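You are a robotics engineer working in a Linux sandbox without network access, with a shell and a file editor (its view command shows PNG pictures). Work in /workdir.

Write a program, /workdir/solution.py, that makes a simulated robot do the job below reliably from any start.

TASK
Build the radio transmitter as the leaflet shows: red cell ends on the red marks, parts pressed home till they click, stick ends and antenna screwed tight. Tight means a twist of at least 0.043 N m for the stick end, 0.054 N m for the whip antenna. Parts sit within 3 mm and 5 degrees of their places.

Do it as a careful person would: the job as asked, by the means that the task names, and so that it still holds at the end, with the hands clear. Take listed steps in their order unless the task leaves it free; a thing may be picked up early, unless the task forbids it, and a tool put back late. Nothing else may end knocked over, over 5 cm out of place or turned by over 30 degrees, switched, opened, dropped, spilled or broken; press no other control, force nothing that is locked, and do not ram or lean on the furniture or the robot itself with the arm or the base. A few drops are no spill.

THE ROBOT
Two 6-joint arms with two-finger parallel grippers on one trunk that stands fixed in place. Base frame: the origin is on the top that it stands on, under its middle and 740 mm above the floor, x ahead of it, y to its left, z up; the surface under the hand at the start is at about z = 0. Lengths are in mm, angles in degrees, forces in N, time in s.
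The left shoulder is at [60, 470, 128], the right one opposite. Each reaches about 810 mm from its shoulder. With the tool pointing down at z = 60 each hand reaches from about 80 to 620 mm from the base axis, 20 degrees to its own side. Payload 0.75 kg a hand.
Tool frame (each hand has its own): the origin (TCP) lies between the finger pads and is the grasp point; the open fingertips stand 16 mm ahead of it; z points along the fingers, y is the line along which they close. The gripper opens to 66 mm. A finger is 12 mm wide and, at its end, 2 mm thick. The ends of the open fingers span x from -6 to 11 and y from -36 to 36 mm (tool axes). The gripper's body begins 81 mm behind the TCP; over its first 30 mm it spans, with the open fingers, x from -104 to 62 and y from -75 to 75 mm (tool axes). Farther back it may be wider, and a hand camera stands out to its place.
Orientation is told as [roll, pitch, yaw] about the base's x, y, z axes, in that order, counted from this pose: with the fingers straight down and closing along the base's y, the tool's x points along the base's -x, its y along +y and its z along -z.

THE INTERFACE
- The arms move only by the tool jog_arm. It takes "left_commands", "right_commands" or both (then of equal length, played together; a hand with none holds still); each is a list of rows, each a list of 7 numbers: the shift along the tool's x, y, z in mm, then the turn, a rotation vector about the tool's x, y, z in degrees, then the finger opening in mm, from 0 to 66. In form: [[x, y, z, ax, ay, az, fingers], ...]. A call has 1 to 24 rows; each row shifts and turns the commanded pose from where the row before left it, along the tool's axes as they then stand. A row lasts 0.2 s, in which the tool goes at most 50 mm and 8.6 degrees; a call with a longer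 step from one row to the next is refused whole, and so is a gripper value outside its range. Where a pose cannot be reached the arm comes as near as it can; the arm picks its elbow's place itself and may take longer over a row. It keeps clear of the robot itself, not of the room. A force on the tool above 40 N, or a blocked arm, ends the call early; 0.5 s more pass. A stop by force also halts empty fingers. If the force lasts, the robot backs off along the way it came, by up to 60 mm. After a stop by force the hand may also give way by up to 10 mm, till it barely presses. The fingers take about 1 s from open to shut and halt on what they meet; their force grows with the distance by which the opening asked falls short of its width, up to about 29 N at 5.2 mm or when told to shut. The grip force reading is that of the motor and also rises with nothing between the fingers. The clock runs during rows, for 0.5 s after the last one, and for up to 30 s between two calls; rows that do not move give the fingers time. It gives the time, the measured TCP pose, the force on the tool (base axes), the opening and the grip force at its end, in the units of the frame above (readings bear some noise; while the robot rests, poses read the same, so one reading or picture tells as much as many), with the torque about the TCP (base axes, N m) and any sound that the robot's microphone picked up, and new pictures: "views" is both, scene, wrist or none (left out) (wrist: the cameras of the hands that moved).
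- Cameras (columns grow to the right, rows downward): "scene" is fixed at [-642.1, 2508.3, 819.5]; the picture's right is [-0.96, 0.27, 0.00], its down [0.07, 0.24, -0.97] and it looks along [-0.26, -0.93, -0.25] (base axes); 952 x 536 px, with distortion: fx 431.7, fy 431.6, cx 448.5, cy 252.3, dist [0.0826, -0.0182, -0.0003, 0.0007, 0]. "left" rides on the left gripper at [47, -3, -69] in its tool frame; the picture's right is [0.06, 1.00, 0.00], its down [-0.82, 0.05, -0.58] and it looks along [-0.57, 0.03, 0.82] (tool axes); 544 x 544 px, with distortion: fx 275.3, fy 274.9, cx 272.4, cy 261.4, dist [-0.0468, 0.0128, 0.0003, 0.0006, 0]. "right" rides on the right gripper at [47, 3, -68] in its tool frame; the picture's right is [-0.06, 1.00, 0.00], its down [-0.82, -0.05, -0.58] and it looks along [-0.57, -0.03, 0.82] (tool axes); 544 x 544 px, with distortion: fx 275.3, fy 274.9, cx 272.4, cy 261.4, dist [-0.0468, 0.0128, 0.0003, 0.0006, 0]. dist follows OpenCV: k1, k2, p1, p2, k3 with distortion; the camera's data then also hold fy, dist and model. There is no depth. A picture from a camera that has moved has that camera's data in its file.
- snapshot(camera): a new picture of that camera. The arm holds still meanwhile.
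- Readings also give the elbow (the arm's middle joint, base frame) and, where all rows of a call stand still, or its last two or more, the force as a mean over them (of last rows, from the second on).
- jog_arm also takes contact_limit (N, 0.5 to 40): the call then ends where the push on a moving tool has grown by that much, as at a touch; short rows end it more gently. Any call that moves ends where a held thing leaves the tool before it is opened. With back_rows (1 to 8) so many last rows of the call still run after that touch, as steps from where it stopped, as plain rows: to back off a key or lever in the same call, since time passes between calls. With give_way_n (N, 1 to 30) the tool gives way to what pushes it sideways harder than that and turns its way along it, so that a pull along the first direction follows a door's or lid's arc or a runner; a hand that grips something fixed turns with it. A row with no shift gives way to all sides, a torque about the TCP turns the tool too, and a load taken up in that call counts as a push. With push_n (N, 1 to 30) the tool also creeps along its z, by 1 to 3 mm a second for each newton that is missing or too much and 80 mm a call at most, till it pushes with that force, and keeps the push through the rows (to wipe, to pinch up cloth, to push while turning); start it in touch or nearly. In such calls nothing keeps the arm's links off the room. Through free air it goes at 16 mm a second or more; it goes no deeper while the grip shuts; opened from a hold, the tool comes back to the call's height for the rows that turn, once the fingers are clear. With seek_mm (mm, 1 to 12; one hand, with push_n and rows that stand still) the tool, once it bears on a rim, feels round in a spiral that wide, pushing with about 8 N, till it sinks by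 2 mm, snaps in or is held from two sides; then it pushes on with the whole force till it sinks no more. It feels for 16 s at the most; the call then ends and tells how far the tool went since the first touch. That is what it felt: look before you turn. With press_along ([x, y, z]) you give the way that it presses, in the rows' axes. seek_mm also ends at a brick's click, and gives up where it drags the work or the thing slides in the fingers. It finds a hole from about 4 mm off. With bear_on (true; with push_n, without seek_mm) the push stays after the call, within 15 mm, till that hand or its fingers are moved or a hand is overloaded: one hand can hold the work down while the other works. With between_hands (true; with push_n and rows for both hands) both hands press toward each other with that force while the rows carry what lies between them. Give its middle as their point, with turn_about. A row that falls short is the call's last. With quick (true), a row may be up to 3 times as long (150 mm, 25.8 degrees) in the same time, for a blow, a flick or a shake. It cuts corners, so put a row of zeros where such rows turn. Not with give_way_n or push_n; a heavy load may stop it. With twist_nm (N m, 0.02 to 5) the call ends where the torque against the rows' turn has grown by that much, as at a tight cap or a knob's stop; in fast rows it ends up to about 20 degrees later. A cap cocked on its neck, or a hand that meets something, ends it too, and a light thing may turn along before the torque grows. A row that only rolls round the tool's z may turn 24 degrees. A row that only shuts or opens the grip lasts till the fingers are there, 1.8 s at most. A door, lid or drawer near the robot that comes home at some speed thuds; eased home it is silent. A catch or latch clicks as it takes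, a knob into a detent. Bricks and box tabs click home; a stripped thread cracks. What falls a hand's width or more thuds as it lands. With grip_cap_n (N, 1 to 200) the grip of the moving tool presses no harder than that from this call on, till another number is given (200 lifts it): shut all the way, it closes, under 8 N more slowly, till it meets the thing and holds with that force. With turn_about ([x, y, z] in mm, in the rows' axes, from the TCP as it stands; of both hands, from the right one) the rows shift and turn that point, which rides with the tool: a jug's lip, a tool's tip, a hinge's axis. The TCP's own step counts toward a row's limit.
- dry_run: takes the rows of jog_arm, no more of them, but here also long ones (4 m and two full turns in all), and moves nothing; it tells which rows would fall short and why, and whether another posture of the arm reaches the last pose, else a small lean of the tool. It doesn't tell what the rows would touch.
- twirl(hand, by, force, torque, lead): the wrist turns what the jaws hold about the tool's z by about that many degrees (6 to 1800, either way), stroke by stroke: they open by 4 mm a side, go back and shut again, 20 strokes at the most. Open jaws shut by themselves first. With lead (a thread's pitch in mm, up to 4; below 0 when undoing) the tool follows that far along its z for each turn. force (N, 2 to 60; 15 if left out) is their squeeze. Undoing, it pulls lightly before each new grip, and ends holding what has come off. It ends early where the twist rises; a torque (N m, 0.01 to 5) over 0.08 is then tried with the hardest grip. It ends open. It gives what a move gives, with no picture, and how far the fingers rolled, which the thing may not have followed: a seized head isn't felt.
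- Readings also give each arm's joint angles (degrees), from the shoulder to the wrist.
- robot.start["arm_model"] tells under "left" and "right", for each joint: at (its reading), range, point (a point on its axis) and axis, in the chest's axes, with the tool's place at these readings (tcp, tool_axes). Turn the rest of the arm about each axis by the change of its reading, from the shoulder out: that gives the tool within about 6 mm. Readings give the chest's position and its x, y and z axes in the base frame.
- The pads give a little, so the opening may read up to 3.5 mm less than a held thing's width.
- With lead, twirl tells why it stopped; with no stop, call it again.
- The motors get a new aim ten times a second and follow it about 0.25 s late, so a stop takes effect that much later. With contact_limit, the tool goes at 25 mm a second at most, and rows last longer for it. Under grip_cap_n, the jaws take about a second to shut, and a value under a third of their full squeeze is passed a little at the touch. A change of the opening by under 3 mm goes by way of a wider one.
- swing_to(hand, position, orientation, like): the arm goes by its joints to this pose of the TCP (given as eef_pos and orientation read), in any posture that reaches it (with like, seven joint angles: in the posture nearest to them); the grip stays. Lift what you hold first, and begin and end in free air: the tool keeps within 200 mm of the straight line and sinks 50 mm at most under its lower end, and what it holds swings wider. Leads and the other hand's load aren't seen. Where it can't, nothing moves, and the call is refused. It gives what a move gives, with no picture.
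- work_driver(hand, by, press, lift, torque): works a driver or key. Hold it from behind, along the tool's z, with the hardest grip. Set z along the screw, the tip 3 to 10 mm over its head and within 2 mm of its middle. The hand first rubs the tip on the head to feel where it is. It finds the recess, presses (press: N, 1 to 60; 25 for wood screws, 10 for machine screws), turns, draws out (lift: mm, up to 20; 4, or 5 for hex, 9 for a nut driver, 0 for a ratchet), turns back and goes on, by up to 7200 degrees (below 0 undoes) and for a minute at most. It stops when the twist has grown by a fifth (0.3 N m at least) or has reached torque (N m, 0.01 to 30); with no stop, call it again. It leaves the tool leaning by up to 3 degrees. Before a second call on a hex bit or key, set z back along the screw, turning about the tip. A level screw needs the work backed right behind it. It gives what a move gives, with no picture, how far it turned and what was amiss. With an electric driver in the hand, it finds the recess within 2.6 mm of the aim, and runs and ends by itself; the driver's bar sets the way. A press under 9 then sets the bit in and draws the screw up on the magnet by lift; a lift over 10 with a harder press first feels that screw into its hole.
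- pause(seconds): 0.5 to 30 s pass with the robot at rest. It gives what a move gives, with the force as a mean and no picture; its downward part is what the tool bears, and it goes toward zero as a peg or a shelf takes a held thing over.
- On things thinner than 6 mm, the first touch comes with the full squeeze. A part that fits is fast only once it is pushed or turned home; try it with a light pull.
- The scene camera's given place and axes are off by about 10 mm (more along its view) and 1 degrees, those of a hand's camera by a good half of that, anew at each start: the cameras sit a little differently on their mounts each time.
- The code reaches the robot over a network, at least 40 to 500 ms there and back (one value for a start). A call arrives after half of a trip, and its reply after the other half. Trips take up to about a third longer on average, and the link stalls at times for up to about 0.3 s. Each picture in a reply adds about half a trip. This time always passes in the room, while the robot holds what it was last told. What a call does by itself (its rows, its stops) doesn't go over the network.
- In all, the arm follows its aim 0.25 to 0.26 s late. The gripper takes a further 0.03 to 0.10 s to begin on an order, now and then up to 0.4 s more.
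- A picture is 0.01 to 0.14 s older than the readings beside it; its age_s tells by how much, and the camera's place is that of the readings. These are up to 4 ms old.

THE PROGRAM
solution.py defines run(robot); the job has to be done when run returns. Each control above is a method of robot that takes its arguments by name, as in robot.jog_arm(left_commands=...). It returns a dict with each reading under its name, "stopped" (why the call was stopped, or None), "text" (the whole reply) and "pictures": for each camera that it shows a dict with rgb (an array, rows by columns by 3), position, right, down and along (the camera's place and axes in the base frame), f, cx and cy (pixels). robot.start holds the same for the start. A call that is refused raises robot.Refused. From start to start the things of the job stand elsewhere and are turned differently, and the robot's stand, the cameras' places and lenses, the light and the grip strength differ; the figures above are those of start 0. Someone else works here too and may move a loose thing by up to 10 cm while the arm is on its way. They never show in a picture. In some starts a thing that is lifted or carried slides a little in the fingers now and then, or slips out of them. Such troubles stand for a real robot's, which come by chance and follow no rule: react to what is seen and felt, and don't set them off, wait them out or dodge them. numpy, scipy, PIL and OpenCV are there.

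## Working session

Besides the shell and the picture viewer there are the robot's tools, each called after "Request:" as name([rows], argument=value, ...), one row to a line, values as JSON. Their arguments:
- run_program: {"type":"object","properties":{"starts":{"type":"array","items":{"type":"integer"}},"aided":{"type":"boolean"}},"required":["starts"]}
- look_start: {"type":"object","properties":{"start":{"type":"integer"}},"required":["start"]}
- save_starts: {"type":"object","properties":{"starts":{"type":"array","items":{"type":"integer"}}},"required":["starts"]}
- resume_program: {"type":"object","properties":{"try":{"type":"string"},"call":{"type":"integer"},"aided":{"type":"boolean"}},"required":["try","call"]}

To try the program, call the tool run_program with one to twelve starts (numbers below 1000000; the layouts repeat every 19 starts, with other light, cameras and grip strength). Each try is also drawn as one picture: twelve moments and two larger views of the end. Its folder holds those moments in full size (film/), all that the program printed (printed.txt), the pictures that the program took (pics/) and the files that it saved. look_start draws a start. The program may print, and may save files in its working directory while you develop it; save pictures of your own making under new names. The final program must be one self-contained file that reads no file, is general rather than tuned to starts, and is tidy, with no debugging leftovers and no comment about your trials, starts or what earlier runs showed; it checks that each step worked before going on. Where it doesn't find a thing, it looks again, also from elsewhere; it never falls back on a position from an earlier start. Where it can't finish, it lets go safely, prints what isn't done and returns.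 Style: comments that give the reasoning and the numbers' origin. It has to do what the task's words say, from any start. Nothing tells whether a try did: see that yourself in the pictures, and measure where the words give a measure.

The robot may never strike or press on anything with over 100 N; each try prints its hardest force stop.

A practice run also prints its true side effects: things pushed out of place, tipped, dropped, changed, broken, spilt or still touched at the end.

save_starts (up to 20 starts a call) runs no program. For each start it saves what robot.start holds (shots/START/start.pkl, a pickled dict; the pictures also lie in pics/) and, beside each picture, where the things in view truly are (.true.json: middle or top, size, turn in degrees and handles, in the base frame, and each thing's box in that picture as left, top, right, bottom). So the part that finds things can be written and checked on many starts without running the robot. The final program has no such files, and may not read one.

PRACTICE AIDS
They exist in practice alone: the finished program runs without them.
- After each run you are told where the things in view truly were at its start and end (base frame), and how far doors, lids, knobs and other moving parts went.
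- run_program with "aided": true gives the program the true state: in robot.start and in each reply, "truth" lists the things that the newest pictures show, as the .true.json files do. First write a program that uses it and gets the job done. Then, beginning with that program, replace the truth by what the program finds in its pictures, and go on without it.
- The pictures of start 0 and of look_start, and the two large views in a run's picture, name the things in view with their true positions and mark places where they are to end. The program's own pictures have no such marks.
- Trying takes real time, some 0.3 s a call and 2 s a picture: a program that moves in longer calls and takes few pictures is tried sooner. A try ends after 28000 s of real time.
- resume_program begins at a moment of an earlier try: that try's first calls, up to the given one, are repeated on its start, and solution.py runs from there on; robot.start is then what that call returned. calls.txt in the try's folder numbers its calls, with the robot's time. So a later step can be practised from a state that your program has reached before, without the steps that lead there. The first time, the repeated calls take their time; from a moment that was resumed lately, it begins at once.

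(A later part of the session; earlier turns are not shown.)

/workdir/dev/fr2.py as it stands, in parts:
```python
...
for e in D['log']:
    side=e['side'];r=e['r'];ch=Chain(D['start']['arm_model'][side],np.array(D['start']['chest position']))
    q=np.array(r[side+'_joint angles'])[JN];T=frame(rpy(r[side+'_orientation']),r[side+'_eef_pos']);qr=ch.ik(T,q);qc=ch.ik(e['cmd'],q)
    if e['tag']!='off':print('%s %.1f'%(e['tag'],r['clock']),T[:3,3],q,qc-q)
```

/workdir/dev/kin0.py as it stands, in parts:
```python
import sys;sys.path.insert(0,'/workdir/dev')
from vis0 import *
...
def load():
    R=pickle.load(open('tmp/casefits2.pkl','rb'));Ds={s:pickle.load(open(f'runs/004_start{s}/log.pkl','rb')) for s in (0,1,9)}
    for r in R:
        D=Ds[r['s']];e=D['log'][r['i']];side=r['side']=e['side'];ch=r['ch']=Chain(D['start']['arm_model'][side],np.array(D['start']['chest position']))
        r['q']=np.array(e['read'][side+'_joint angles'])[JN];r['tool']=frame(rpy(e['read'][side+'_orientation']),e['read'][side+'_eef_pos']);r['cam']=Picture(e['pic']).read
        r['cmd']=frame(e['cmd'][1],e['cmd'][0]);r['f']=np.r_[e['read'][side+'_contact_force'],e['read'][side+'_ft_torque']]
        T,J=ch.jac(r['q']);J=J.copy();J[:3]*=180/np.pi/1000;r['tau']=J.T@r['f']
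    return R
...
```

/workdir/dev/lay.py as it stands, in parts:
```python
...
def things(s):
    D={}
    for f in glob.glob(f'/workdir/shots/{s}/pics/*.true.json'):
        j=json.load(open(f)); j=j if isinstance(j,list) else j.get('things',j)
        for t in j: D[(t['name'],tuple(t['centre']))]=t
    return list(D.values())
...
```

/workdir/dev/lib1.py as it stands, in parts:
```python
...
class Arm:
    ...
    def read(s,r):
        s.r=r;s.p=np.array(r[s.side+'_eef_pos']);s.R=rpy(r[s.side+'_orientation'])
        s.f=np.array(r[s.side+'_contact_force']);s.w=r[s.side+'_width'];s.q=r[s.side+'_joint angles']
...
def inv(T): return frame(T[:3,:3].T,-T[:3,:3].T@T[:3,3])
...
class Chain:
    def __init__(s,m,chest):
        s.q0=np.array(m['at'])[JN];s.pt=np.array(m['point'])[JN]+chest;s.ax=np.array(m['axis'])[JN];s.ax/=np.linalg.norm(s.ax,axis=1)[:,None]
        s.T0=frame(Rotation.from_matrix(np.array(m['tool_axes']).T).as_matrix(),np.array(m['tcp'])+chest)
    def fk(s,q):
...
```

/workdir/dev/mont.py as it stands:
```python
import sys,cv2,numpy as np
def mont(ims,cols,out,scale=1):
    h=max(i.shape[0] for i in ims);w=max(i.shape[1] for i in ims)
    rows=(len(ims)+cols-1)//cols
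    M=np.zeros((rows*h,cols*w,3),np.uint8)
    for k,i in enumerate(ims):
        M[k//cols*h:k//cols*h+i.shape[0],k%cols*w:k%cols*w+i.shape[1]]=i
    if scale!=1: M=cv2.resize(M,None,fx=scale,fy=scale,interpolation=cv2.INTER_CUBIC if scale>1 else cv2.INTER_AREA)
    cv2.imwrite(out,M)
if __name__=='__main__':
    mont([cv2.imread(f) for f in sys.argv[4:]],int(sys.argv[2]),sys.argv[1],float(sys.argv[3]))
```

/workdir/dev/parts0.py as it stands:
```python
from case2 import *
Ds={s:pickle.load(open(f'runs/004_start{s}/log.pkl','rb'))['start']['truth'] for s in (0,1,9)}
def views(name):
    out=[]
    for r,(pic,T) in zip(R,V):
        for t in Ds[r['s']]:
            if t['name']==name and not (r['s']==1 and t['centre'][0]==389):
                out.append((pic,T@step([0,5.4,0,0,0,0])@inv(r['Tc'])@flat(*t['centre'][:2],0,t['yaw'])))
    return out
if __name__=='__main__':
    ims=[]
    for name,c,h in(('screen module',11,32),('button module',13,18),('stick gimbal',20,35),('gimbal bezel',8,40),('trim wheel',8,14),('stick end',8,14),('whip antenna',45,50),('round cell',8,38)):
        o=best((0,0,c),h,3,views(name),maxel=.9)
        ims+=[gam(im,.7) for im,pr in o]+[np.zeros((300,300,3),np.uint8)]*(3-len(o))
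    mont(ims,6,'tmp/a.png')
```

```bash
cd /workdir; cat > src/a_geometry.py <<'E'
from dataclasses import dataclass, field
from functools import lru_cache
from itertools import product

import cv2
import numpy as np
from scipy.spatial.transform import Rotation

# ---------------------------------------------------------------- geometry
# Poses are 4x4 matrices; lengths are in mm, angles in degrees, forces in N.

X, Y, Z = np.eye(3)
FINGERS_DOWN = np.diag([-1.0, 1.0, -1.0])  # the tool's axes at roll = pitch = yaw = 0


def unit(vector):
    vector = np.asarray(vector, float)
    return vector / np.maximum(np.linalg.norm(vector, axis=-1, keepdims=True), 1e-12)


def frame(rotation=np.eye(3), place=(0, 0, 0)):
    pose = np.eye(4)
    pose[:3, :3], pose[:3, 3] = rotation, place
    return pose


def inverse(pose):
    return frame(pose[:3, :3].T, -pose[:3, :3].T @ pose[:3, 3])


def turn(vector):
    return cv2.Rodrigues(np.radians(np.asarray(vector, float)))[0]


def turn_vector(rotation):
    return Rotation.from_matrix(rotation[:3, :3]).as_rotvec(degrees=True)


def step(change):
    """The pose that three shifts and a rotation vector stand for."""
    return frame(turn(change[3:]), change[:3])


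def gap(start, end):
    """The step from one pose to another, in the axes of the first."""
    between = inverse(start) @ end
    return np.r_[between[:3, 3], turn_vector(between)]


def apply(pose, points):
    return np.asarray(points, float) @ pose[:3, :3].T + pose[:3, 3]


def level(x, y, z=0.0, yaw=0.0):
    return frame(turn(Z * yaw), (x, y, z))


def yaw_of(pose):
    return np.degrees(np.arctan2(pose[1, 0] - pose[0, 1], pose[0, 0] + pose[1, 1]))


def lean_of(pose):
    return np.degrees(np.arccos(np.clip(abs(pose[2, 2]), 0, 1)))


def shifted(pose, shift):
    return frame(place=shift) @ pose


def distance(first, second):
    """How far apart two poses are over the table."""
    return np.linalg.norm(first[:2, 3] - second[:2, 3])


def wrapped(angle, period=360):
    return (angle + period / 2) % period - period / 2


E
cat > src/b_vision.py <<'E'
# ---------------------------------------------------------------- pictures
# A tint says how the logarithm of the colour changes on crossing an edge into a thing.  Ratios
# of colours hardly depend on the light or on a camera's colour cast.

ANY = np.zeros(3)
LIGHT = unit([1, 1, 1])
DARK = -LIGHT
RED = unit([1, -0.6, -0.6])
GREEN = unit([-1, 0.6, -0.1])
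YELLOW = unit([0.6, 0.4, -1])
BLUE = unit([-1, -0.1, 0.9])
PURPLE = unit([0.2, -1, 0.7])
BLACK_LEVEL = 20  # added before taking logarithms, so that grain in the dark counts for little


def agreement(change, tint):
    """How strongly a change of log colour speaks for an edge of this tint."""
    return np.where(tint.any(-1), (change * tint).sum(-1), 0.6 * np.linalg.norm(change, axis=-1))


class Picture:
    """One picture of a hand camera.  Its poses are those of things in the camera's frame."""

    def __init__(self, shot):
        self.colours = cv2.GaussianBlur(shot["rgb"].astype(np.float32), (0, 0), 0.7)
        self.focal = np.array([shot["f"], shot["fy"]])
        self.centre = np.array([shot["cx"], shot["cy"]])
        self.distortion = np.array(shot["dist"], float)
        axes = np.array([shot["right"], shot["down"], shot["along"]]).T
        self.read_pose = frame(Rotation.from_matrix(axes).as_matrix(), shot["position"])
        self.free = np.ones(self.colours.shape[:2], np.uint8)  # not covered by the fingers
        self.camera = None  # the camera's calibrated pose in the base frame

    def project(self, points):
        flat = np.clip(points[..., :2] / np.maximum(points[..., 2:], 1.0), -2, 2)
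        k1, k2, p1, p2, k3 = self.distortion
        x, y = flat[..., :1], flat[..., 1:]
        r2 = x * x + y * y
        skew = np.concatenate([2 * p1 * x * y + p2 * (r2 + 2 * x * x),
                               2 * p2 * x * y + p1 * (r2 + 2 * y * y)], -1)
        return (flat * (1 + r2 * (k1 + r2 * (k2 + r2 * k3))) + skew) * self.focal + self.centre

    def rays(self, pixels):
        matrix = np.r_[np.c_[np.diag(self.focal), self.centre], [Z]]
        pixels = np.asarray(pixels, float).reshape(-1, 1, 2)
        flat = cv2.undistortPoints(pixels, matrix, self.distortion)[:, 0]
        return np.c_[flat, np.ones(len(flat))]

    def sample(self, pixels, image=None):
        """Colours at a two-dimensional array of pixels."""
        pixels = pixels.astype(np.float32)
        return cv2.remap(self.colours if image is None else image, pixels[..., 0], pixels[..., 1],
                         cv2.INTER_LINEAR, borderMode=cv2.BORDER_REPLICATE)

    def shows(self, pixels):
        size = np.array(self.free.shape[::-1])
        inside = ((pixels > 3) & (pixels < size - 4)).all(-1)
        index = np.clip(pixels, 0, size - 1).astype(int)
        return inside & (self.free[index[..., 1], index[..., 0]] > 0)

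    def edges(self, pixels, normals, tints, reach):
        """Along each normal, the offset and strength of the likeliest edge within reach."""
        along = np.arange(-reach - 1.5, reach + 1.6, 0.5)
        line = pixels[:, None] + along[:, None] * normals[:, None]
        across = normals[:, None, ::-1] * (-1.2, 1.2)
        profile = (self.sample(line) + self.sample(line + across) + self.sample(line - across)) / 3
        ahead, behind, along = profile[:, 4:], profile[:, :-4], along[2:-2]
        size = np.linalg.norm(ahead - behind, axis=2)
        strength = agreement(np.log((ahead + BLACK_LEVEL) / (behind + BLACK_LEVEL)), tints[:, None])
        peak = (size[:, 1:-1] >= size[:, :-2]) & (size[:, 1:-1] > size[:, 2:])
        nearness = np.exp(-0.5 * (along[1:-1] / (0.8 * reach)) ** 2)
        merit = peak * np.clip(strength[:, 1:-1], 0, 0.5) * nearness
        row, best = np.arange(len(pixels)), merit.argmax(1) + 1
        before, top, after = (size[row, best + k] for k in (-1, 0, 1))
        between = 0.25 * (before - after) / np.minimum(before - 2 * top + after, -1e-6)
        found = merit[row, best - 1] > 0
        return along[best] + found * between, found * strength[row, best]


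# ---------------------------------------------------------------- shapes

class Shape:
    """A thing as the edges to look for and the convex solids that hide edges behind them.

    An edge point is six vectors: place, tangent, the side that the tint is told for, the tint,
    and the normals of the two faces that meet there (equal for a mark on one face).
    """

    PLANES = 12  # every solid is kept as this many half-spaces

    def __init__(self, spacing=1.0):
        self.spacing = spacing
        self.edges = np.zeros((0, 6, 3))
        self.rounds = []  # cones and cylinders, whose outline depends on the eye
        self.solids = np.zeros((0, self.PLANES, 4))

    @staticmethod
    def _stack(*vectors):
        return np.stack(np.broadcast_arrays(*(np.asarray(v, float) for v in vectors)), 1)

    def _spread(self, length):
        count = max(int(length / self.spacing + 0.25), 2)
        return ((np.arange(count) + 1) / (count + 1))[:, None]

    def line(self, start, end, side, tint, faces=(Z, Z)):
        run = np.subtract(end, start)
        points = start + self._spread(np.linalg.norm(run)) * run
        self.edges = np.r_[self.edges, self._stack(points, unit(run), side, tint, *faces)]

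    def patch(self, x, y, z, half_x, half_y, tint):
        """A level rectangle that differs from its surroundings by the tint."""
        for out, half_out, run in ((X, half_x, Y * half_y), (Y, half_y, X * half_x)):
            for sign in (-1, 1):
                middle = np.array([x, y, z]) + sign * half_out * out
                self.line(middle - run, middle + run, -sign * out, tint)

    def ring(self, middle, radius, tint, axis=Z, rim=False):
        """A disc that differs from its surroundings, or the rim at the end of a cylinder."""
        first = unit(np.cross(axis, Y if abs(axis[1]) < 0.9 else X))
        angle = 2 * np.pi * self._spread(2 * np.pi * radius)
        out = np.cos(angle) * first + np.sin(angle) * np.cross(axis, first)
        side, second_face = (-out - axis, out) if rim else (-out, axis)
        points = self._stack(middle + radius * out, np.cross(axis, out), side, tint, axis, second_face)
        self.edges = np.r_[self.edges, points]

    def solid(self, normals, points):
        planes = np.c_[normals, (np.asarray(normals) * points).sum(1)]
        self.solids = np.r_[self.solids, [np.resize(planes, (self.PLANES, 4))]]

    def box(self, xs, ys, zs, tint=None):
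        """A block; without a tint it only hides things."""
        low, high = np.sort([xs, ys, zs], axis=1).T
        self.solid(np.r_[np.eye(3), -np.eye(3)], [high] * 3 + [low] * 3)
        if tint is None:
            return
        middle, half = (low + high) / 2, (high - low) / 2
        for run, first, second in ((X, Y, Z), (Y, Z, X), (Z, X, Y)):
            for a, b in product((first, -first), (second, -second)):
                centre = middle + (a + b) * half
                self.line(centre - run * half, centre + run * half, -a - b, tint, (a, b))

    def cone(self, start, end, radii, tint=None, rims=(True, True)):
        """A cylinder or a cone with the given radii at its two ends."""
        start, end = np.array(start, float), np.array(end, float)
        radii = np.broadcast_to(radii, 2)
        axis = unit(end - start)
        first = unit(np.cross(axis, Y if abs(axis[1]) < 0.9 else X))
        angle = np.linspace(0, 2 * np.pi, self.PLANES - 2, endpoint=False)[:, None]
        out = np.cos(angle) * first + np.sin(angle) * np.cross(axis, first)
        slope = (radii[0] - radii[1]) / np.linalg.norm(end - start)
        # The prism is kept inside the true surface, so that it does not hide its own outline.
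        self.solid(np.r_[out + 0.93 * slope * axis, [axis, -axis]],
                   np.r_[start + 0.93 * radii[0] * out, [end, start]])
        if tint is None:
            return
        self.rounds.append((start, end, radii, tint))
        for middle, radius, way, wanted in zip((start, end), radii, (-axis, axis), rims):
            if wanted:
                self.ring(middle, radius, tint, way, rim=True)

    def add(self, other, pose, edges=True):
        """Take in another shape at a pose; without its edges it only hides things."""
        rotation = pose[:3, :3]
        normals = other.solids[..., :3] @ rotation.T
        self.solids = np.r_[self.solids, np.dstack([normals, other.solids[..., 3] + normals @ pose[:3, 3]])]
        if edges:
            moved = other.edges[::max(round(self.spacing / other.spacing), 1)] @ rotation.T
            moved[:, 0] += pose[:3, 3]
            moved[:, 3] = moved[:, 3] @ rotation
            self.edges = np.r_[self.edges, moved]
            self.rounds += [(apply(pose, a), apply(pose, b), r, t) for a, b, r, t in other.rounds]
        return self

    def _flanks(self, eye):
        """The two lines along which each cone is seen edge on."""
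        for start, end, radii, tint in self.rounds:
            axis, length = unit(end - start), np.linalg.norm(end - start)
            height = (eye - start) @ axis
            aside = eye - start - height * axis
            cosine = (radii[0] + (radii[1] - radii[0]) * height / length) / max(np.linalg.norm(aside), 1e-6)
            if abs(cosine) < 0.95:
                for sine in np.sqrt(1 - cosine ** 2) * np.array([-1, 1]):
                    out = cosine * unit(aside) + sine * np.cross(axis, unit(aside))
                    foot, run = start + radii[0] * out, end - start + (radii[1] - radii[0]) * out
                    facing = unit(eye - foot)
                    yield self._stack(foot + self._spread(length) * run, unit(run), -out, tint, facing, facing)

    def hides(self, eye, points):
        """Which of the points lie behind one of the solids."""
        rays = points - eye
        rate = rays @ self.solids[..., :3].reshape(-1, 3).T
        rate = rate.reshape(len(points), len(self.solids), self.PLANES) + 1e-9
        crossing = (self.solids[..., 3] - self.solids[..., :3] @ eye) / rate
        enter = np.where(rate < 0, crossing, 0).max(2, initial=0)
        leave = np.where(rate > 0, crossing, 1).min(2, initial=1)
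        return ((leave - enter) * np.linalg.norm(rays, axis=1)[:, None] > 0.6).any(1)

    def outline(self, picture, pose, clipped=True):
        """The edge points in view: places, pixels, normals in the picture, tints and weights."""
        eye = inverse(pose)[:3, 3]
        edges = np.concatenate([self.edges, *self._flanks(eye)])
        facing = (edges[:, 4:] * unit(eye - edges[:, :1])).sum(2) > 0.08
        seen = apply(pose, edges[:, 0])
        pixels = picture.project(seen)
        keep = facing.any(1) & (seen[:, 2] > 20) & (picture.shows(pixels) if clipped else True)
        keep[keep] = ~self.hides(eye, edges[keep, 0])
        points, tangents, sides, tints, first, second = edges[keep].transpose(1, 0, 2)
        pixels = pixels[keep]
        # Between two faces that are both in view there is only a change of shade.
        crease = facing[keep].all(1) & ((first * second).sum(1) < 0.9)
        run = (picture.project(apply(pose, points + 0.1 * tangents)) - pixels) / 0.1
        normals = unit(run[:, ::-1] * (-1, 1))
        inward = picture.project(apply(pose, points + 0.1 * sides)) - pixels
        normals *= np.where((normals * inward).sum(1) < 0, -1, 1)[:, None]
        # Points closer than 4 px share their errors, so they share one vote.
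        weights = np.minimum(np.linalg.norm(run, axis=1) * self.spacing / 4, 1)
        return points, pixels, normals, tints * ~crease[:, None], weights * np.where(crease, 0.4, 1)


@dataclass
class Fit:
    pose: np.ndarray
    support: float = 0.0  # the share of the expected edges that were found
    votes: float = 0.0  # how much edge that is, in stretches of 4 px
    information: np.ndarray = field(default_factory=lambda: np.zeros((6, 6)))  # about the pose


EDGE_NOISE = 0.5  # px; several times the scatter of one edge point, as neighbours err alike


def edge_equations(picture, shape, pose, reach):
    """Edge points with the pixels where they were found, and how these move with the pose."""
    points, pixels, normals, tints, weights = shape.outline(picture, pose)
    if len(points) < 6:
        return None
    offsets, strength = picture.edges(pixels, normals, tints, reach)
    slope = np.stack([((picture.project(apply(pose, points + 0.05 * axis)) - pixels) * normals).sum(1) / 0.05
                      for axis in (X, Y, Z)], 1)
    jacobian = np.c_[slope, np.radians(np.cross(points, slope))]
    return points, pixels + offsets[:, None] * normals, normals, jacobian, weights, np.clip(strength / 0.25, 0, 1)


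def fit_edges(picture, shape, pose, prior, expected=None, reaches=(6, 4, 2.5, 2)):
    """The pose at which the shape's edges lie best on the picture's.

    The prior is an information matrix, in the shape's axes, about the expected pose.
    """
    expected = pose if expected is None else expected
    for reach in reaches:
        equations = edge_equations(picture, shape, pose, reach)
        if equations is None:
            return Fit(pose)
        points, found, normals, jacobian, weights, clear = equations
        for _ in range(3):
            misses = ((found - picture.project(apply(pose, points))) * normals).sum(1)
            trust = weights * clear / (1 + (3.5 * misses / reach) ** 2) ** 2 / EDGE_NOISE ** 2
            information = jacobian.T @ (jacobian * trust[:, None])
            pull = jacobian.T @ (trust * misses) + prior @ gap(pose, expected)
            pose = pose @ step(np.linalg.solve(information + prior, pull))
    votes = (weights * (np.abs(misses) < 1) * (clear > 0.35)).sum()
    return Fit(pose, votes / weights.sum(), votes, information)


def search_edges(picture, shape, poses, radius, stride=3, count=3):
    """The few best of some trial poses, each of which may also shift across the picture."""
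    logs = cv2.GaussianBlur(np.log(picture.colours + BLACK_LEVEL), (0, 0), 0.5 * stride)
    span = np.arange(-(radius // stride), radius // stride + 1) * stride
    shifts = np.array(list(product(span, span)))[:, None]
    ranked = []
    for pose in poses:
        points, pixels, normals, tints, weights = shape.outline(picture, pose, clipped=False)
        near = np.flatnonzero((np.abs(pixels - picture.centre) < picture.centre + radius).all(1))
        if len(near) < 6:
            continue
        some = near[::len(near) // 150 + 1]
        moved, inward = pixels[some] + shifts, stride * normals[some]
        change = picture.sample(moved + inward, logs) - picture.sample(moved - inward, logs)
        merit = np.clip(agreement(change, tints[some]), -0.3, 0.6) * picture.shows(moved) @ weights[some]
        # A shift across the picture is a turn of the camera about its own centre.
        middle = pixels[some].mean(0)
        before, after = unit(picture.rays([middle, middle + shifts[merit.argmax(), 0]]))
        swung = frame(turn(np.degrees(np.cross(before, after)))) @ pose
        ranked.append((merit.max() * len(near) / len(some), swung))
    return [pose for _, pose in sorted(ranked, key=lambda entry: -entry[0])[:count]]


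def spread(shifts, turns, axes=np.eye(4)):
    """The information matrix of errors with these standard deviations along and about axes."""
    both = np.kron(np.eye(2), axes[:3, :3])
    deviations = np.r_[np.broadcast_to(shifts, 3), np.broadcast_to(turns, 3)]
    return both @ np.diag(deviations ** -2.0) @ both.T


E
cat > src/c_shapes.py <<'E'
# ---------------------------------------------------------------- the kit
# Sizes were measured in close pictures of the kit.  A part's origin is the middle of its
# underside.  The case's x runs along its long side, its y toward the row of the antenna.

TIER, DECK, FLOOR = 20.4, 30.0, 20.0  # heights of the cell tier, the white deck, the pocket floors
D = dict(gx=56, gy=16, gw=20.4, sy=12, sw=22.4, sh=17.4, bx=78, by=59, bw=8.43, bh=7.4, dx=94, dy0=-16, dy1=73,
         cy=-42, pw=6.15, ph=8.15, zl=20.4, zg=20.7, gbw=9.4, gbh=1.7, ly=-62, lx=95,
         ax=4.36, ay=1.56, ux=12.81, uy=19.48, fbx=-6, fby=0.13, flx=-20.13, fly=4.02, ty=-0.1, tz=16)


def case_shape():
    d = D
    shape = Shape(2.0)
    shape.patch(0, (d['dy0'] + d['dy1']) / 2, DECK, d['dx'], (d['dy1'] - d['dy0']) / 2, LIGHT)
    shape.patch(0, d['sy'], DECK, d['sw'], d['sh'], DARK)
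    shape.patch(0, d['sy'], d['zg'], d['gbw'], d['gbh'], LIGHT)
    for sign in (-1, 1):
        shape.patch(sign * d['gx'], d['gy'], DECK, d['gw'], d['gw'], DARK)
        shape.patch(sign * d['gx'], d['gy'], d['zg'], d['gbw'], d['gbh'], LIGHT)
        shape.patch(sign * d['bx'], d['by'], DECK, d['bw'], d['bh'], DARK)
        shape.patch(sign * 40 + 15, d['cy'], d['zl'], d['pw'], d['ph'], RED)
        shape.box((sign * 22.4, sign * 35.6), (-16, 73), (FLOOR, DECK))
        shape.box((sign * 76.4, sign * 94), (-16, 51), (FLOOR, DECK))
        shape.box((sign * 73, sign * 77), (-53.2, -30.8), (TIER, 33.5))
    shape.box((-94, 94), (-16, -5.4), (FLOOR, DECK))
    shape.box((-69, 69), (36.4, 73), (FLOOR, DECK))
    shape.box((-7, 7), (-53.2, -30.8), (TIER, 33.5))
    return shape


def finger_lines(width):
    """For each finger: its upper outline and its lower inner edge, both from the tip backward."""
    d = D
    lines = np.array([[(d['ax'], d['ay'], 16), (d['ux'], d['uy'], -25)], [(d['fbx'], d['fby'], 16), (d['flx'], d['fly'], -25)]]) + Y * width / 2
    return [(sign, lines * (1, sign, 1)) for sign in (-1, 1)]


def finger_shape(width):
    shape = Shape(1.5)
    for sign, (upper, lower) in finger_lines(width):
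        facing = (X, X)
        shape.line(upper[0] + 0.06 * (upper[1] - upper[0]), upper[0] + 0.7 * (upper[1] - upper[0]), -X - Z, DARK, facing)
        shape.line(lower[0] + 0.03 * (lower[1] - lower[0]), lower[0] + 1.2 * (lower[1] - lower[0]), sign * Y, DARK, facing)
        tip = np.array([(D['ax'] + D['fbx']) / 2, sign * (width / 2 + D['ty']), D['tz']])
        shape.line(tip + 4.5 * X, tip - 4.5 * X, sign * Y, DARK, facing)
    return shape


def mask_fingers(picture, tool, width):
    """Mark what the fingers and their brackets cover; the tool's pose is in the camera's frame."""
    covered = np.zeros_like(picture.free)
    for sign, (upper, lower) in finger_lines(width):
        outer, inner = (picture.project(apply(tool, np.linspace(a, a + 1.6 * (b - a), 30))) for a, b in (upper, lower))
        # The brackets spread sideways from 40 px below the tips.
        shoulder = outer[outer[:, 1] < outer[0, 1] + 40]
        border = picture.centre[0] + sign * 1000
        polygon = np.r_[shoulder, [(border, shoulder[-1, 1]), (border, 1500), (inner[-1, 0], 1500)], inner[::-1]]
        cv2.fillPoly(covered, [polygon.round().astype(np.int32)], 1)
    picture.free = 1 - cv2.dilate(covered, np.ones((7, 7)))


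E
cat > dev/core.py <<'E'
import glob,sys
sys.path.insert(0,'/workdir/dev')
for _f in sorted(glob.glob('/workdir/src/[a-y]_*.py')): exec(compile(open(_f).read(),_f,'exec'))
import pickle,time
from mont import mont
np.set_printoptions(precision=2,suppress=True,linewidth=170)
def draw(pic,items,scale=2,gam=.75,mask=True):
    im=(255*(np.clip(pic.colours[...,::-1],0,255)/255)**gam).astype(np.uint8)
    im=cv2.resize(im,None,fx=scale,fy=scale,interpolation=cv2.INTER_CUBIC)
    if mask:
        cs,_=cv2.findContours(cv2.resize(pic.free,None,fx=scale,fy=scale,interpolation=0),cv2.RETR_LIST,cv2.CHAIN_APPROX_SIMPLE);cv2.drawContours(im,cs,-1,(0,160,255),1)
    for shape,T in items:
        p,uv,n,t,w=shape.outline(pic,T)
        if len(p)==0: continue
        off,st=pic.edges(uv,n,t,2)
        for q,o,s in zip(uv,off,st): cv2.circle(im,tuple((((q+.5)*scale-.5)*16).astype(int).tolist()),14,(0,255,0) if abs(o)<1 and s>.09 else (255,0,255),-1,cv2.LINE_AA,4)
    return im
def fit_dims(keys,views,rounds=(4,3,2,2),verbose=True,sig=3):
    """views: list of dict(pic,make,pose,prior[,expected]); joint GN on D[keys] and the poses (Schur)."""
    D0={k:D[k] for k in keys}
    for v in views: v.setdefault('expected',v['pose'])
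    for reach in rounds:
        n=len(keys);H=np.eye(n)/sig**2;b=np.array([D0[k]-D[k] for k in keys])/sig**2;rs=[]
        for v in views:
            pic=v['pic'];shape=v['make']();f=fit_edges(pic,shape,v['pose'],v['prior'],v['expected'],(reach,reach));T=v['pose']=f.pose;v['fit']=f
            eq=edge_equations(pic,shape,T,reach)
            if eq is None: continue
            P,found,nn,J,w,clear=eq;uv=pic.project(apply(T,P));r=((found-uv)*nn).sum(1);t=w*clear/(1+(3.5*r/reach)**2)**2/EDGE_NOISE**2
            eye=inverse(T)[:3,3];allp=lambda s:np.concatenate([s.edges,*s._flanks(eye)])[:,0];A=allp(shape)
            from scipy.spatial import cKDTree
            idx=cKDTree(A).query(P)[1];K=np.zeros((len(P),n))
            for i,k in enumerate(keys):
                for e in (1e-4,-1e-4):
                    D[k]+=e;B=allp(v['make']());D[k]-=e
                    if len(B)==len(A): K[:,i]=((pic.project(apply(T,B[idx]))-uv)*nn).sum(1)/e;break
            Hjj=J.T@(J*t[:,None])+v['prior'];Hjk=J.T@(K*t[:,None]);S=np.linalg.solve(Hjj,Hjk)
            H+=K.T@(K*t[:,None])-Hjk.T@S;b+=K.T@(t*r)-S.T@(J.T@(t*r)+v['prior']@gap(T,v['expected']));rs+=list(r[clear>.5])
        d=np.linalg.solve(H,b)
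        for k,x in zip(keys,d): D[k]+=x
    sd=np.sqrt(np.diag(np.linalg.inv(H)))
    if verbose: print('median miss %.2f'%np.median(np.abs(rs)),'support %.2f'%np.mean([v['fit'].support for v in views]),' '.join('%s=%.2f(%.2f)'%(k,D[k],s) for k,s in zip(keys,sd)))
E
cat > dev/t1.py <<'E'
from core import *
R=pickle.load(open('tmp/casefits2.pkl','rb'));logs={s:pickle.load(open(f'runs/004_start{s}/log.pkl','rb')) for s in (0,1,9)}
p,Ts=pickle.load(open('tmp/fing.pkl','rb'));FT={(s,side):Ts[2*i+j] for i,s in enumerate((0,1,9)) for j,side in enumerate(('left','right'))}
V=[];t=time.time();C=case_shape()
for r in R:
    e=logs[r['s']]['log'][r['i']];pic=Picture(e['pic']);mask_fingers(pic,FT[r['s'],e['side']],e['read'][e['side']+'_width'])
    T=r['T']@step([0,0,24,0,0,0]);T[:3,3]*=.989;T=T@step([0,-5.8,-30,0,0,0])
    f=fit_edges(pic,C,T,spread(30,10));V.append(dict(pic=pic,make=case_shape,pose=f.pose,prior=spread(30,10),fit=f,s=r['s'],side=e['side'],e=e))
print(time.time()-t,np.percentile([v['fit'].support for v in V],[0,10,50,90]))
fit_dims([k for k in 'gy gw sw sh bx by bw bh dx dy0 dy1 cy pw ph zl zg gbw gbh'.split()],V[::2],(2,2))
mont([draw(v['pic'],[(C,v['pose'])],1.5)[:500] for v in V[5::40]],2,'tmp/a.png')
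pickle.dump([(v['s'],v['side'],v['e']['read'],v['pic'].read_pose,v['fit'].pose,v['fit'].information) for v in V],open('tmp/cf3.pkl','wb'))
E
python dev/t1.py
```

```text
4.542673587799072 [0.84 0.94 0.98 0.99]
median miss 0.10 support 0.97 gy=16.02(0.01) gw=20.41(0.00) sw=22.40(0.01) sh=17.42(0.01) bx=78.01(0.01) by=59.03(0.02) bw=8.41(0.01) bh=7.39(0.01) dx=93.93(0.01) dy0=-15.97(0.01) dy1=72.96(0.01) cy=-41.95(0.01) pw=6.15(0.01) ph=8.14(0.01) zl=20.41(0.02) zg=20.72(0.02) gbw=9.40(0.02) gbh=1.73(0.01)
```

View /workdir/tmp/a.png

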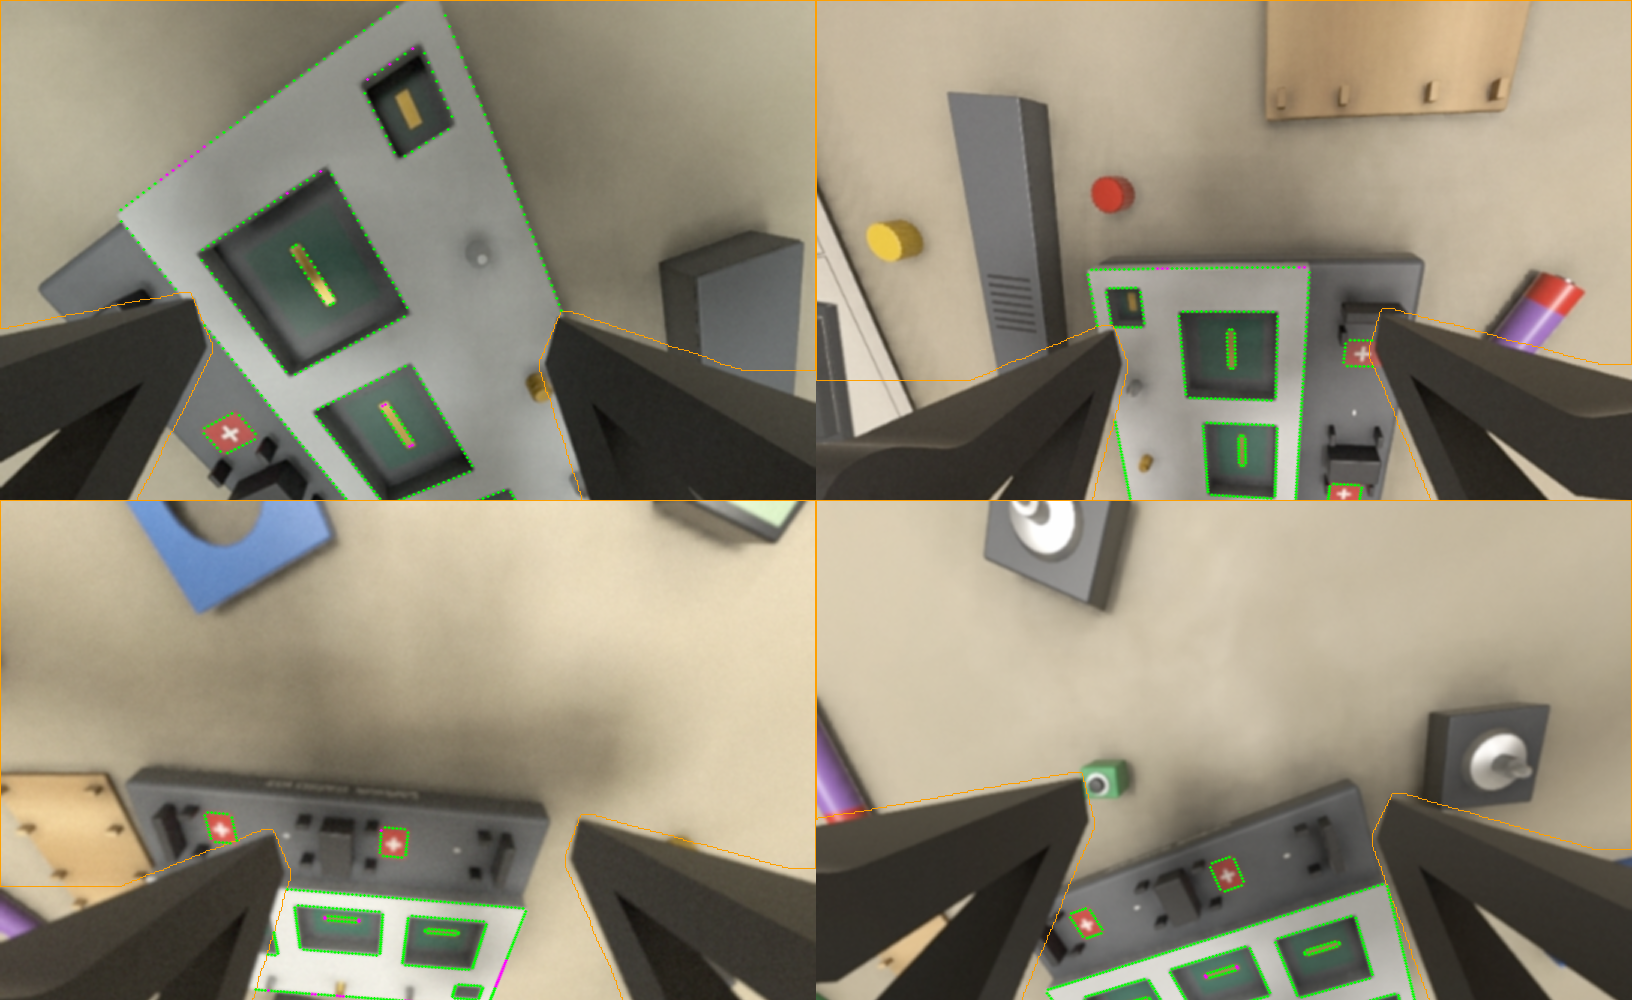

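```bash
cd /workdir; cat > src/d_chain.py <<'E'
# ---------------------------------------------------------------- kinematics

JOINTS = [0, 1, 3, 4, 5, 6]  # of the seven angles read; the third is a placeholder
# How far the true arm may differ from its readings: six joint offsets, shift and tilt of the
# shoulder, sag of each joint under the arm's weight, shift and turn of the camera on its mount.
OFFSETS, SHOULDER, SAG, MOUNT = slice(0, 6), slice(6, 12), slice(12, 18), slice(18, 24)
ERROR_SPREAD = np.array([1, 0.8, 0.8, 2.5, 2.5, 3, 1.5, 1.5, 1.5, 0.5, 0.5, 0.01,
                         0.01, 0.3, 0.3, 0.3, 0.3, 0.01, 5, 5, 12, 0.6, 0.6, 0.6])


class Chain:
    """One arm's kinematics: as the motors tell them, and as they truly are."""

    def __init__(self, start, side):
        model, chest = start["arm_model"][side], np.array(start["chest position"])
        self.home = np.array(model["at"])[JOINTS]
        self.ranges = np.array(model["range"])[JOINTS]
        self.points = np.array(model["point"])[JOINTS] + chest
        self.axes = unit(np.array(model["axis"])[JOINTS])
        self.tool_at_home = frame(Rotation.from_matrix(np.array(model["tool_axes"]).T).as_matrix(),
                                  np.array(model["tcp"]) + chest)
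        self.shoulder = self.points[1]
        self.given_mount = inverse(read_pose(start, side)) @ Picture(start["pictures"][side]).read_pose
        self.errors = np.zeros(len(ERROR_SPREAD))

    def links(self, joints):
        """The tool's pose and each joint's point and axis, by the motors."""
        moved, points, axes = np.eye(4), [], []
        for point, axis, angle in zip(self.points, self.axes, joints - self.home):
            points.append(apply(moved, point))
            axes.append(moved[:3, :3] @ axis)
            rotation = turn(axis * angle)
            moved = moved @ frame(rotation, point - rotation @ point)
        return moved @ self.tool_at_home, np.array(points), np.array(axes)

    def told(self, joints):
        return self.links(joints)[0]

    def levers(self, joints):
        """The weight's pull on each joint, about 1 with the link held out level."""
        tool, points, axes = self.links(joints)
        hand = apply(tool, (30, 0, -90))
        return (np.cross(hand - points, -Z) * axes).sum(1) / (600, 600, 300, 100, 100, 100)

    def bent(self, joints):
        return joints + self.errors[OFFSETS] + self.errors[SAG] * self.levers(joints)

    def true(self, joints):
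        stand = frame(place=self.shoulder) @ step(self.errors[SHOULDER]) @ frame(place=-self.shoulder)
        return stand @ self.told(self.bent(joints))

    def mount(self):
        return self.given_mount @ step(self.errors[MOUNT])

    def camera_slopes(self, joints):
        """How the camera moves, in its own axes, with each of the errors."""
        tool, points, axes = self.links(self.bent(joints))
        camera = tool @ self.mount()
        place = camera[:3, 3]
        by_joint = np.c_[np.radians(np.cross(axes, place - points)), axes]
        by_stand = np.r_[np.eye(3, 6), np.c_[np.radians(np.cross(np.eye(3), place - self.shoulder)), np.eye(3)]]
        moves = np.r_[by_joint, by_stand, by_joint * self.levers(joints)[:, None]]
        return np.r_[moves @ np.kron(np.eye(2), camera[:3, :3]), np.eye(6)].T

    def solve(self, target, joints, forward):
        """Joint angles near the given ones that bring the tool to the target, or None."""
        for _ in range(25):
            tool, (_, points, axes) = forward(joints), self.links(joints)
            miss = np.r_[target[:3, 3] - tool[:3, 3], turn_vector(target[:3, :3] @ tool[:3, :3].T)]
            if np.abs(miss).max() < 0.01:
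                return joints
            slopes = np.c_[np.radians(np.cross(axes, tool[:3, 3] - points)), axes].T
            change = np.linalg.solve(slopes.T @ slopes + 1e-3 * np.eye(6), slopes.T @ miss)
            joints = joints + change * min(1, 30 / np.abs(change).max())
        return None


def read_pose(reply, side):
    rotation = Rotation.from_euler("xyz", reply[side + "_orientation"], degrees=True).as_matrix()
    return frame(rotation @ FINGERS_DOWN, reply[side + "_eef_pos"])


def carry(pose):
    """The matrix that takes a small step in a pose's axes to the same step in its parent's."""
    rotation = pose[:3, :3]
    lever = np.radians(np.cross(pose[:3, 3], rotation.T).T)
    return np.block([[rotation, lever], [np.zeros((3, 3)), rotation]])


def loosened(information, shifts, turns):
    """Information about a pose after further errors of these sizes are added."""
    slack = np.linalg.inv(spread(shifts, turns))
    return information @ np.linalg.inv(np.eye(6) + slack @ information)


def calibrate(sights, fingers, case):
    """Fit the arms' errors and the case's pose to all sights of the case and of the fingers.

    A sight is (chain, joints, fit of the case); fingers holds a fit of them for each chain.
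    Returns the case's pose and, for each sight, how badly it agrees.
    """
    chains, size = list(fingers), len(ERROR_SPREAD)
    for _ in range(5):
        errors = np.concatenate([chain.errors for chain in chains] + [np.zeros(3)])
        normal = np.diag(np.r_[np.tile(ERROR_SPREAD, len(chains)), 100, 100, 100] ** -2.0)
        pull, disagreement = -normal @ errors, []
        for chain, joints, fit in [(chain, None, fingers[chain]) for chain in chains] + sights:
            slopes, own = np.zeros((6, len(errors))), chains.index(chain) * size + np.arange(size)
            if joints is None:
                expected, information = inverse(chain.mount()), loosened(fit.information, 0.15, 0.1)
                slopes[:, own[MOUNT]] = -carry(inverse(expected))
            else:
                expected = inverse(chain.true(joints) @ chain.mount()) @ case
                information = loosened(fit.information, 0.35, 0.1)  # what the arm model leaves out
                slopes[:, own] = -carry(inverse(expected)) @ chain.camera_slopes(joints)
                slopes[[0, 1, 5], [-3, -2, -1]] = 1
            miss = gap(expected, fit.pose)
            disagreement.append(np.sqrt(miss @ information @ miss / 6))
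            normal += slopes.T @ information @ slopes
            pull += slopes.T @ information @ miss
        change = np.linalg.solve(normal, pull)
        for chain, part in zip(chains, change[:-3].reshape(len(chains), size)):
            chain.errors = chain.errors + part
        case = case @ level(*change[-3:-1], yaw=change[-1])
    return case, np.array(disagreement[len(chains):])


E
cat > dev/t2.py <<'E'
from core import *
CF=pickle.load(open('tmp/cf3.pkl','rb'));logs={s:pickle.load(open(f'runs/004_start{s}/log.pkl','rb')) for s in (0,1,9)}
p,Ts=pickle.load(open('tmp/fing.pkl','rb'));FT={(s,side):Ts[2*i+j] for i,s in enumerate((0,1,9)) for j,side in enumerate(('left','right'))}
ERROR_SPREAD[MOUNT]=[50,50,50,5,5,5];ERROR_SPREAD[13:17]=1.5;ERROR_SPREAD[6:9]=3
out={}
for s in (0,1,9):
    st=pickle.load(open(f'shots/{s}/start.pkl','rb'));ch={side:Chain(st,side) for side in('left','right')}
    S=[]
    for s_,side,read,cam,T,H in CF:
        if s_!=s: continue
        c=ch[side];q=c.solve(read_pose(read,side),np.array(read[side+'_joint angles'])[JOINTS],c.told);S.append((c,q,Fit(T,1,1,H)))
    t=[t for t in logs[s]['start']['truth'] if 'case' in t['name']][0]
    fing={ch[side]:Fit(FT[s,side],1,1,np.diag([0,0,0,0,0,100.])) for side in ch}
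    t0=time.time();case,dis=calibrate(S,fing,level(*t['centre'][:2],0,t['yaw'])@level(0,-6))
    print(s,apply(case,(0,6,0)),yaw_of(case),t['centre'],t['yaw'],'dis',np.percentile(dis,[50,90,100]),time.time()-t0)
    for side,c in ch.items():
        e=np.array([gap(inverse(c.true(q)@c.mount())@case,f.pose) for cc,q,f in S if cc is c])
        print('  ',c.errors,'\n      rms',e.std(0),'finger frame in tool',gap(np.eye(4),c.mount()@FT[s,side]))
        out[s,side]=c.mount()
pickle.dump(out,open('tmp/mounts.pkl','wb'))
E
python dev/t2.py
```

```text
0 [341.95  49.42   0.  ] -89.79246138277502 [334.0, 50.0, 20.0] -90.0 dis [0.44 0.57 0.99] 0.24938631057739258
   [-0.1   0.1  -0.45 -0.19 -1.44  4.06  0.11 -0.63 -0.82 -0.39  0.35  0.    0.   -0.14  0.07 -0.01 -0.05 -0.    6.36 -0.54 16.47 -0.02 -0.31  0.05] 
      rms [0.21 0.15 0.25 0.07 0.06 0.04] finger frame in tool [ 4.01  0.03 -1.16  0.16  0.46 -0.01]
   [ 0.09  0.47 -0.55 -0.38 -1.96 -0.97 -0.11  0.64 -0.76  0.04 -0.43  0.    0.   -0.01  0.09  0.03 -0.06 -0.   -5.39  0.96 -9.81  0.09 -0.08  0.14] 
      rms [0.3  0.14 0.24 0.07 0.08 0.04] finger frame in tool [ 4.01 -0.01 -0.05 -0.16  0.21 -0.  ]
1 [320.05  12.98   0.  ] -94.56952834471392 [314.0, 13.0, 20.0] -95.0 dis [0.43 0.67 1.25] 0.27642035484313965
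   [ 0.11  0.3  -0.21 -1.48 -0.73 -2.09  0.62 -2.06 -0.43  0.03 -0.13 -0.    0.   -0.14  0.12 -0.05 -0.14 -0.   -2.01  1.17  8.59  0.34 -0.19 -0.48] 
      rms [0.13 0.14 0.15 0.07 0.05 0.04] finger frame in tool [ 4.03  0.12 -1.14  0.14  0.35  0.  ]
   [ 1.24  0.13  0.15 -3.12 -2.97 -2.51 -0.62  2.06 -0.57 -0.21 -0.34  0.    0.    0.08 -0.03 -0.02  0.02  0.   -4.34 -2.1   1.87  0.11  0.37 -0.16] 
      rms [0.34 0.15 0.23 0.09 0.07 0.06] finger frame in tool [ 4.03  0.05 -1.02 -0.16  0.32 -0.01]
9 [337.05   0.32   0.  ] -89.7617925594456 [334.0, 0.0, 20.0] -90.0 dis [0.48 0.82 1.53] 0.2616262435913086
   [-1.1   0.32 -0.85  2.7   0.46 -4.9   0.54  1.27 -1.22 -0.39 -0.05  0.    0.   -0.04  0.49 -0.08 -0.29  0.   -2.64  5.42  2.63 -0.25  0.1  -0.36] 
      rms [0.36 0.18 0.32 0.09 0.09 0.07] finger frame in tool [ 3.9   0.05 -0.91  0.13  0.36  0.01]
   [-0.12 -0.15 -0.5   0.85 -1.22  2.1  -0.54 -1.27 -0.83  0.33  0.29 -0.    0.   -0.12  0.48 -0.01 -0.22  0.    1.56  4.8  -5.75  0.57  0.05  0.41] 
      rms [0.29 0.21 0.3  0.07 0.08 0.04] finger frame in tool [ 3.96 -0.03 -0.37 -0.09  0.33  0.  ]
```

```bash
cd /workdir; cat > dev/t3.py <<'E'
from core import *
M=pickle.load(open('tmp/mounts.pkl','rb'));logs={s:pickle.load(open(f'runs/004_start{s}/log.pkl','rb'))['log'] for s in (0,1,9)}
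D.update(ax=8.4,ay=1.56,ux=16.7,uy=19.8,fbx=-2,fby=.13,flx=-16.5,fly=4.1,ty=-.1,tz=15.2)
V=[]
for (s,side),m in M.items():
    es=[e for e in logs[s] if e['side']==side];es=es[:3]+es[4:7]
    for e in es:
        w=e['read'][side+'_width'];V.append(dict(pic=Picture(e['pic']),make=lambda w=w:finger_shape(w),pose=inverse(m),prior=spread((.03,.03,.1),.02),w=w))
fit_dims('ax ay ux uy fbx fby flx fly ty tz'.split(),V,(6,4,3,2,2))
print(np.array([gap(v['expected'],v['pose']) for v in V])[::3])
mont([draw(v['pic'],[(v['make'](),v['pose'])],2)[300:800,200:900] for v in (V[0],V[8],V[13],V[31])],2,'tmp/a.png')
E
python dev/t3.py
```

```text
median miss 0.15 support 0.96 ax=8.02(0.07) ay=2.09(0.22) ux=16.25(0.09) uy=19.83(0.29) fbx=-1.03(0.07) fby=-0.24(0.03) flx=-16.06(0.05) fly=3.96(0.02) ty=-0.18(0.03) tz=14.91(0.09)
[[-0.01  0.04 -0.13  0.02  0.   -0.02]
 [-0.    0.04 -0.12  0.01 -0.   -0.01]
 [ 0.04 -0.03  0.3  -0.01 -0.    0.01]
 [ 0.04 -0.03  0.28 -0.01 -0.    0.01]
 [ 0.03  0.07 -0.15  0.01 -0.   -0.03]
 [ 0.01  0.08 -0.1   0.02 -0.   -0.03]
 [ 0.    0.02 -0.17 -0.01 -0.    0.  ]
 [-0.01  0.01 -0.08 -0.01 -0.    0.  ]
 [-0.04  0.02  0.02  0.01  0.   -0.01]
 [-0.05  0.03 -0.    0.01  0.   -0.02]
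 [ 0.01 -0.02  0.25 -0.01  0.    0.01]
 [ 0.01 -0.02  0.26 -0.01  0.    0.01]]
```

View /workdir/tmp/a.png

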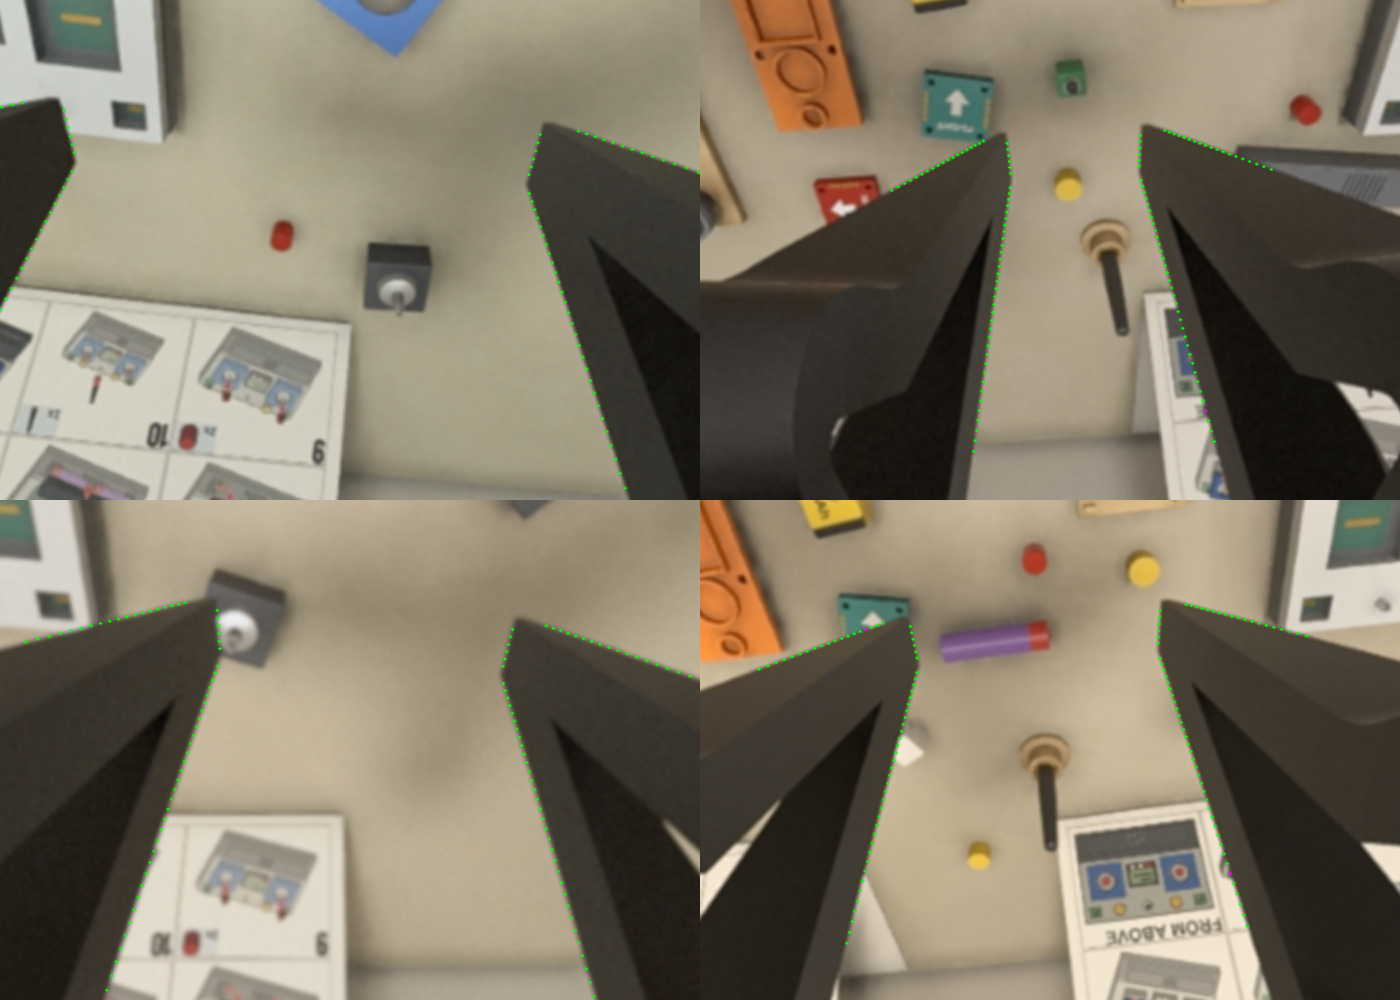

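```bash
cd /workdir; sed -i 's/ax=4.36, ay=1.56, ux=12.81, uy=19.48, fbx=-6, fby=0.13, flx=-20.13, fly=4.02, ty=-0.1, tz=16)/ax=8.02, ay=2.09, ux=16.25, uy=19.83, fbx=-1.03, fby=-0.24, flx=-16.06, fly=3.96, ty=-0.18, tz=14.9)/' src/c_shapes.py; sed -i 's/T@step(\[0,5.4,0,0,0,0\])/T/' dev/parts0.py; sed -i "s/@inv(r\['Tc'\])@flat/@inv(r['Tc'])@flat/" dev/parts0.py; python dev/parts0.py
```

```text
(no output)
```

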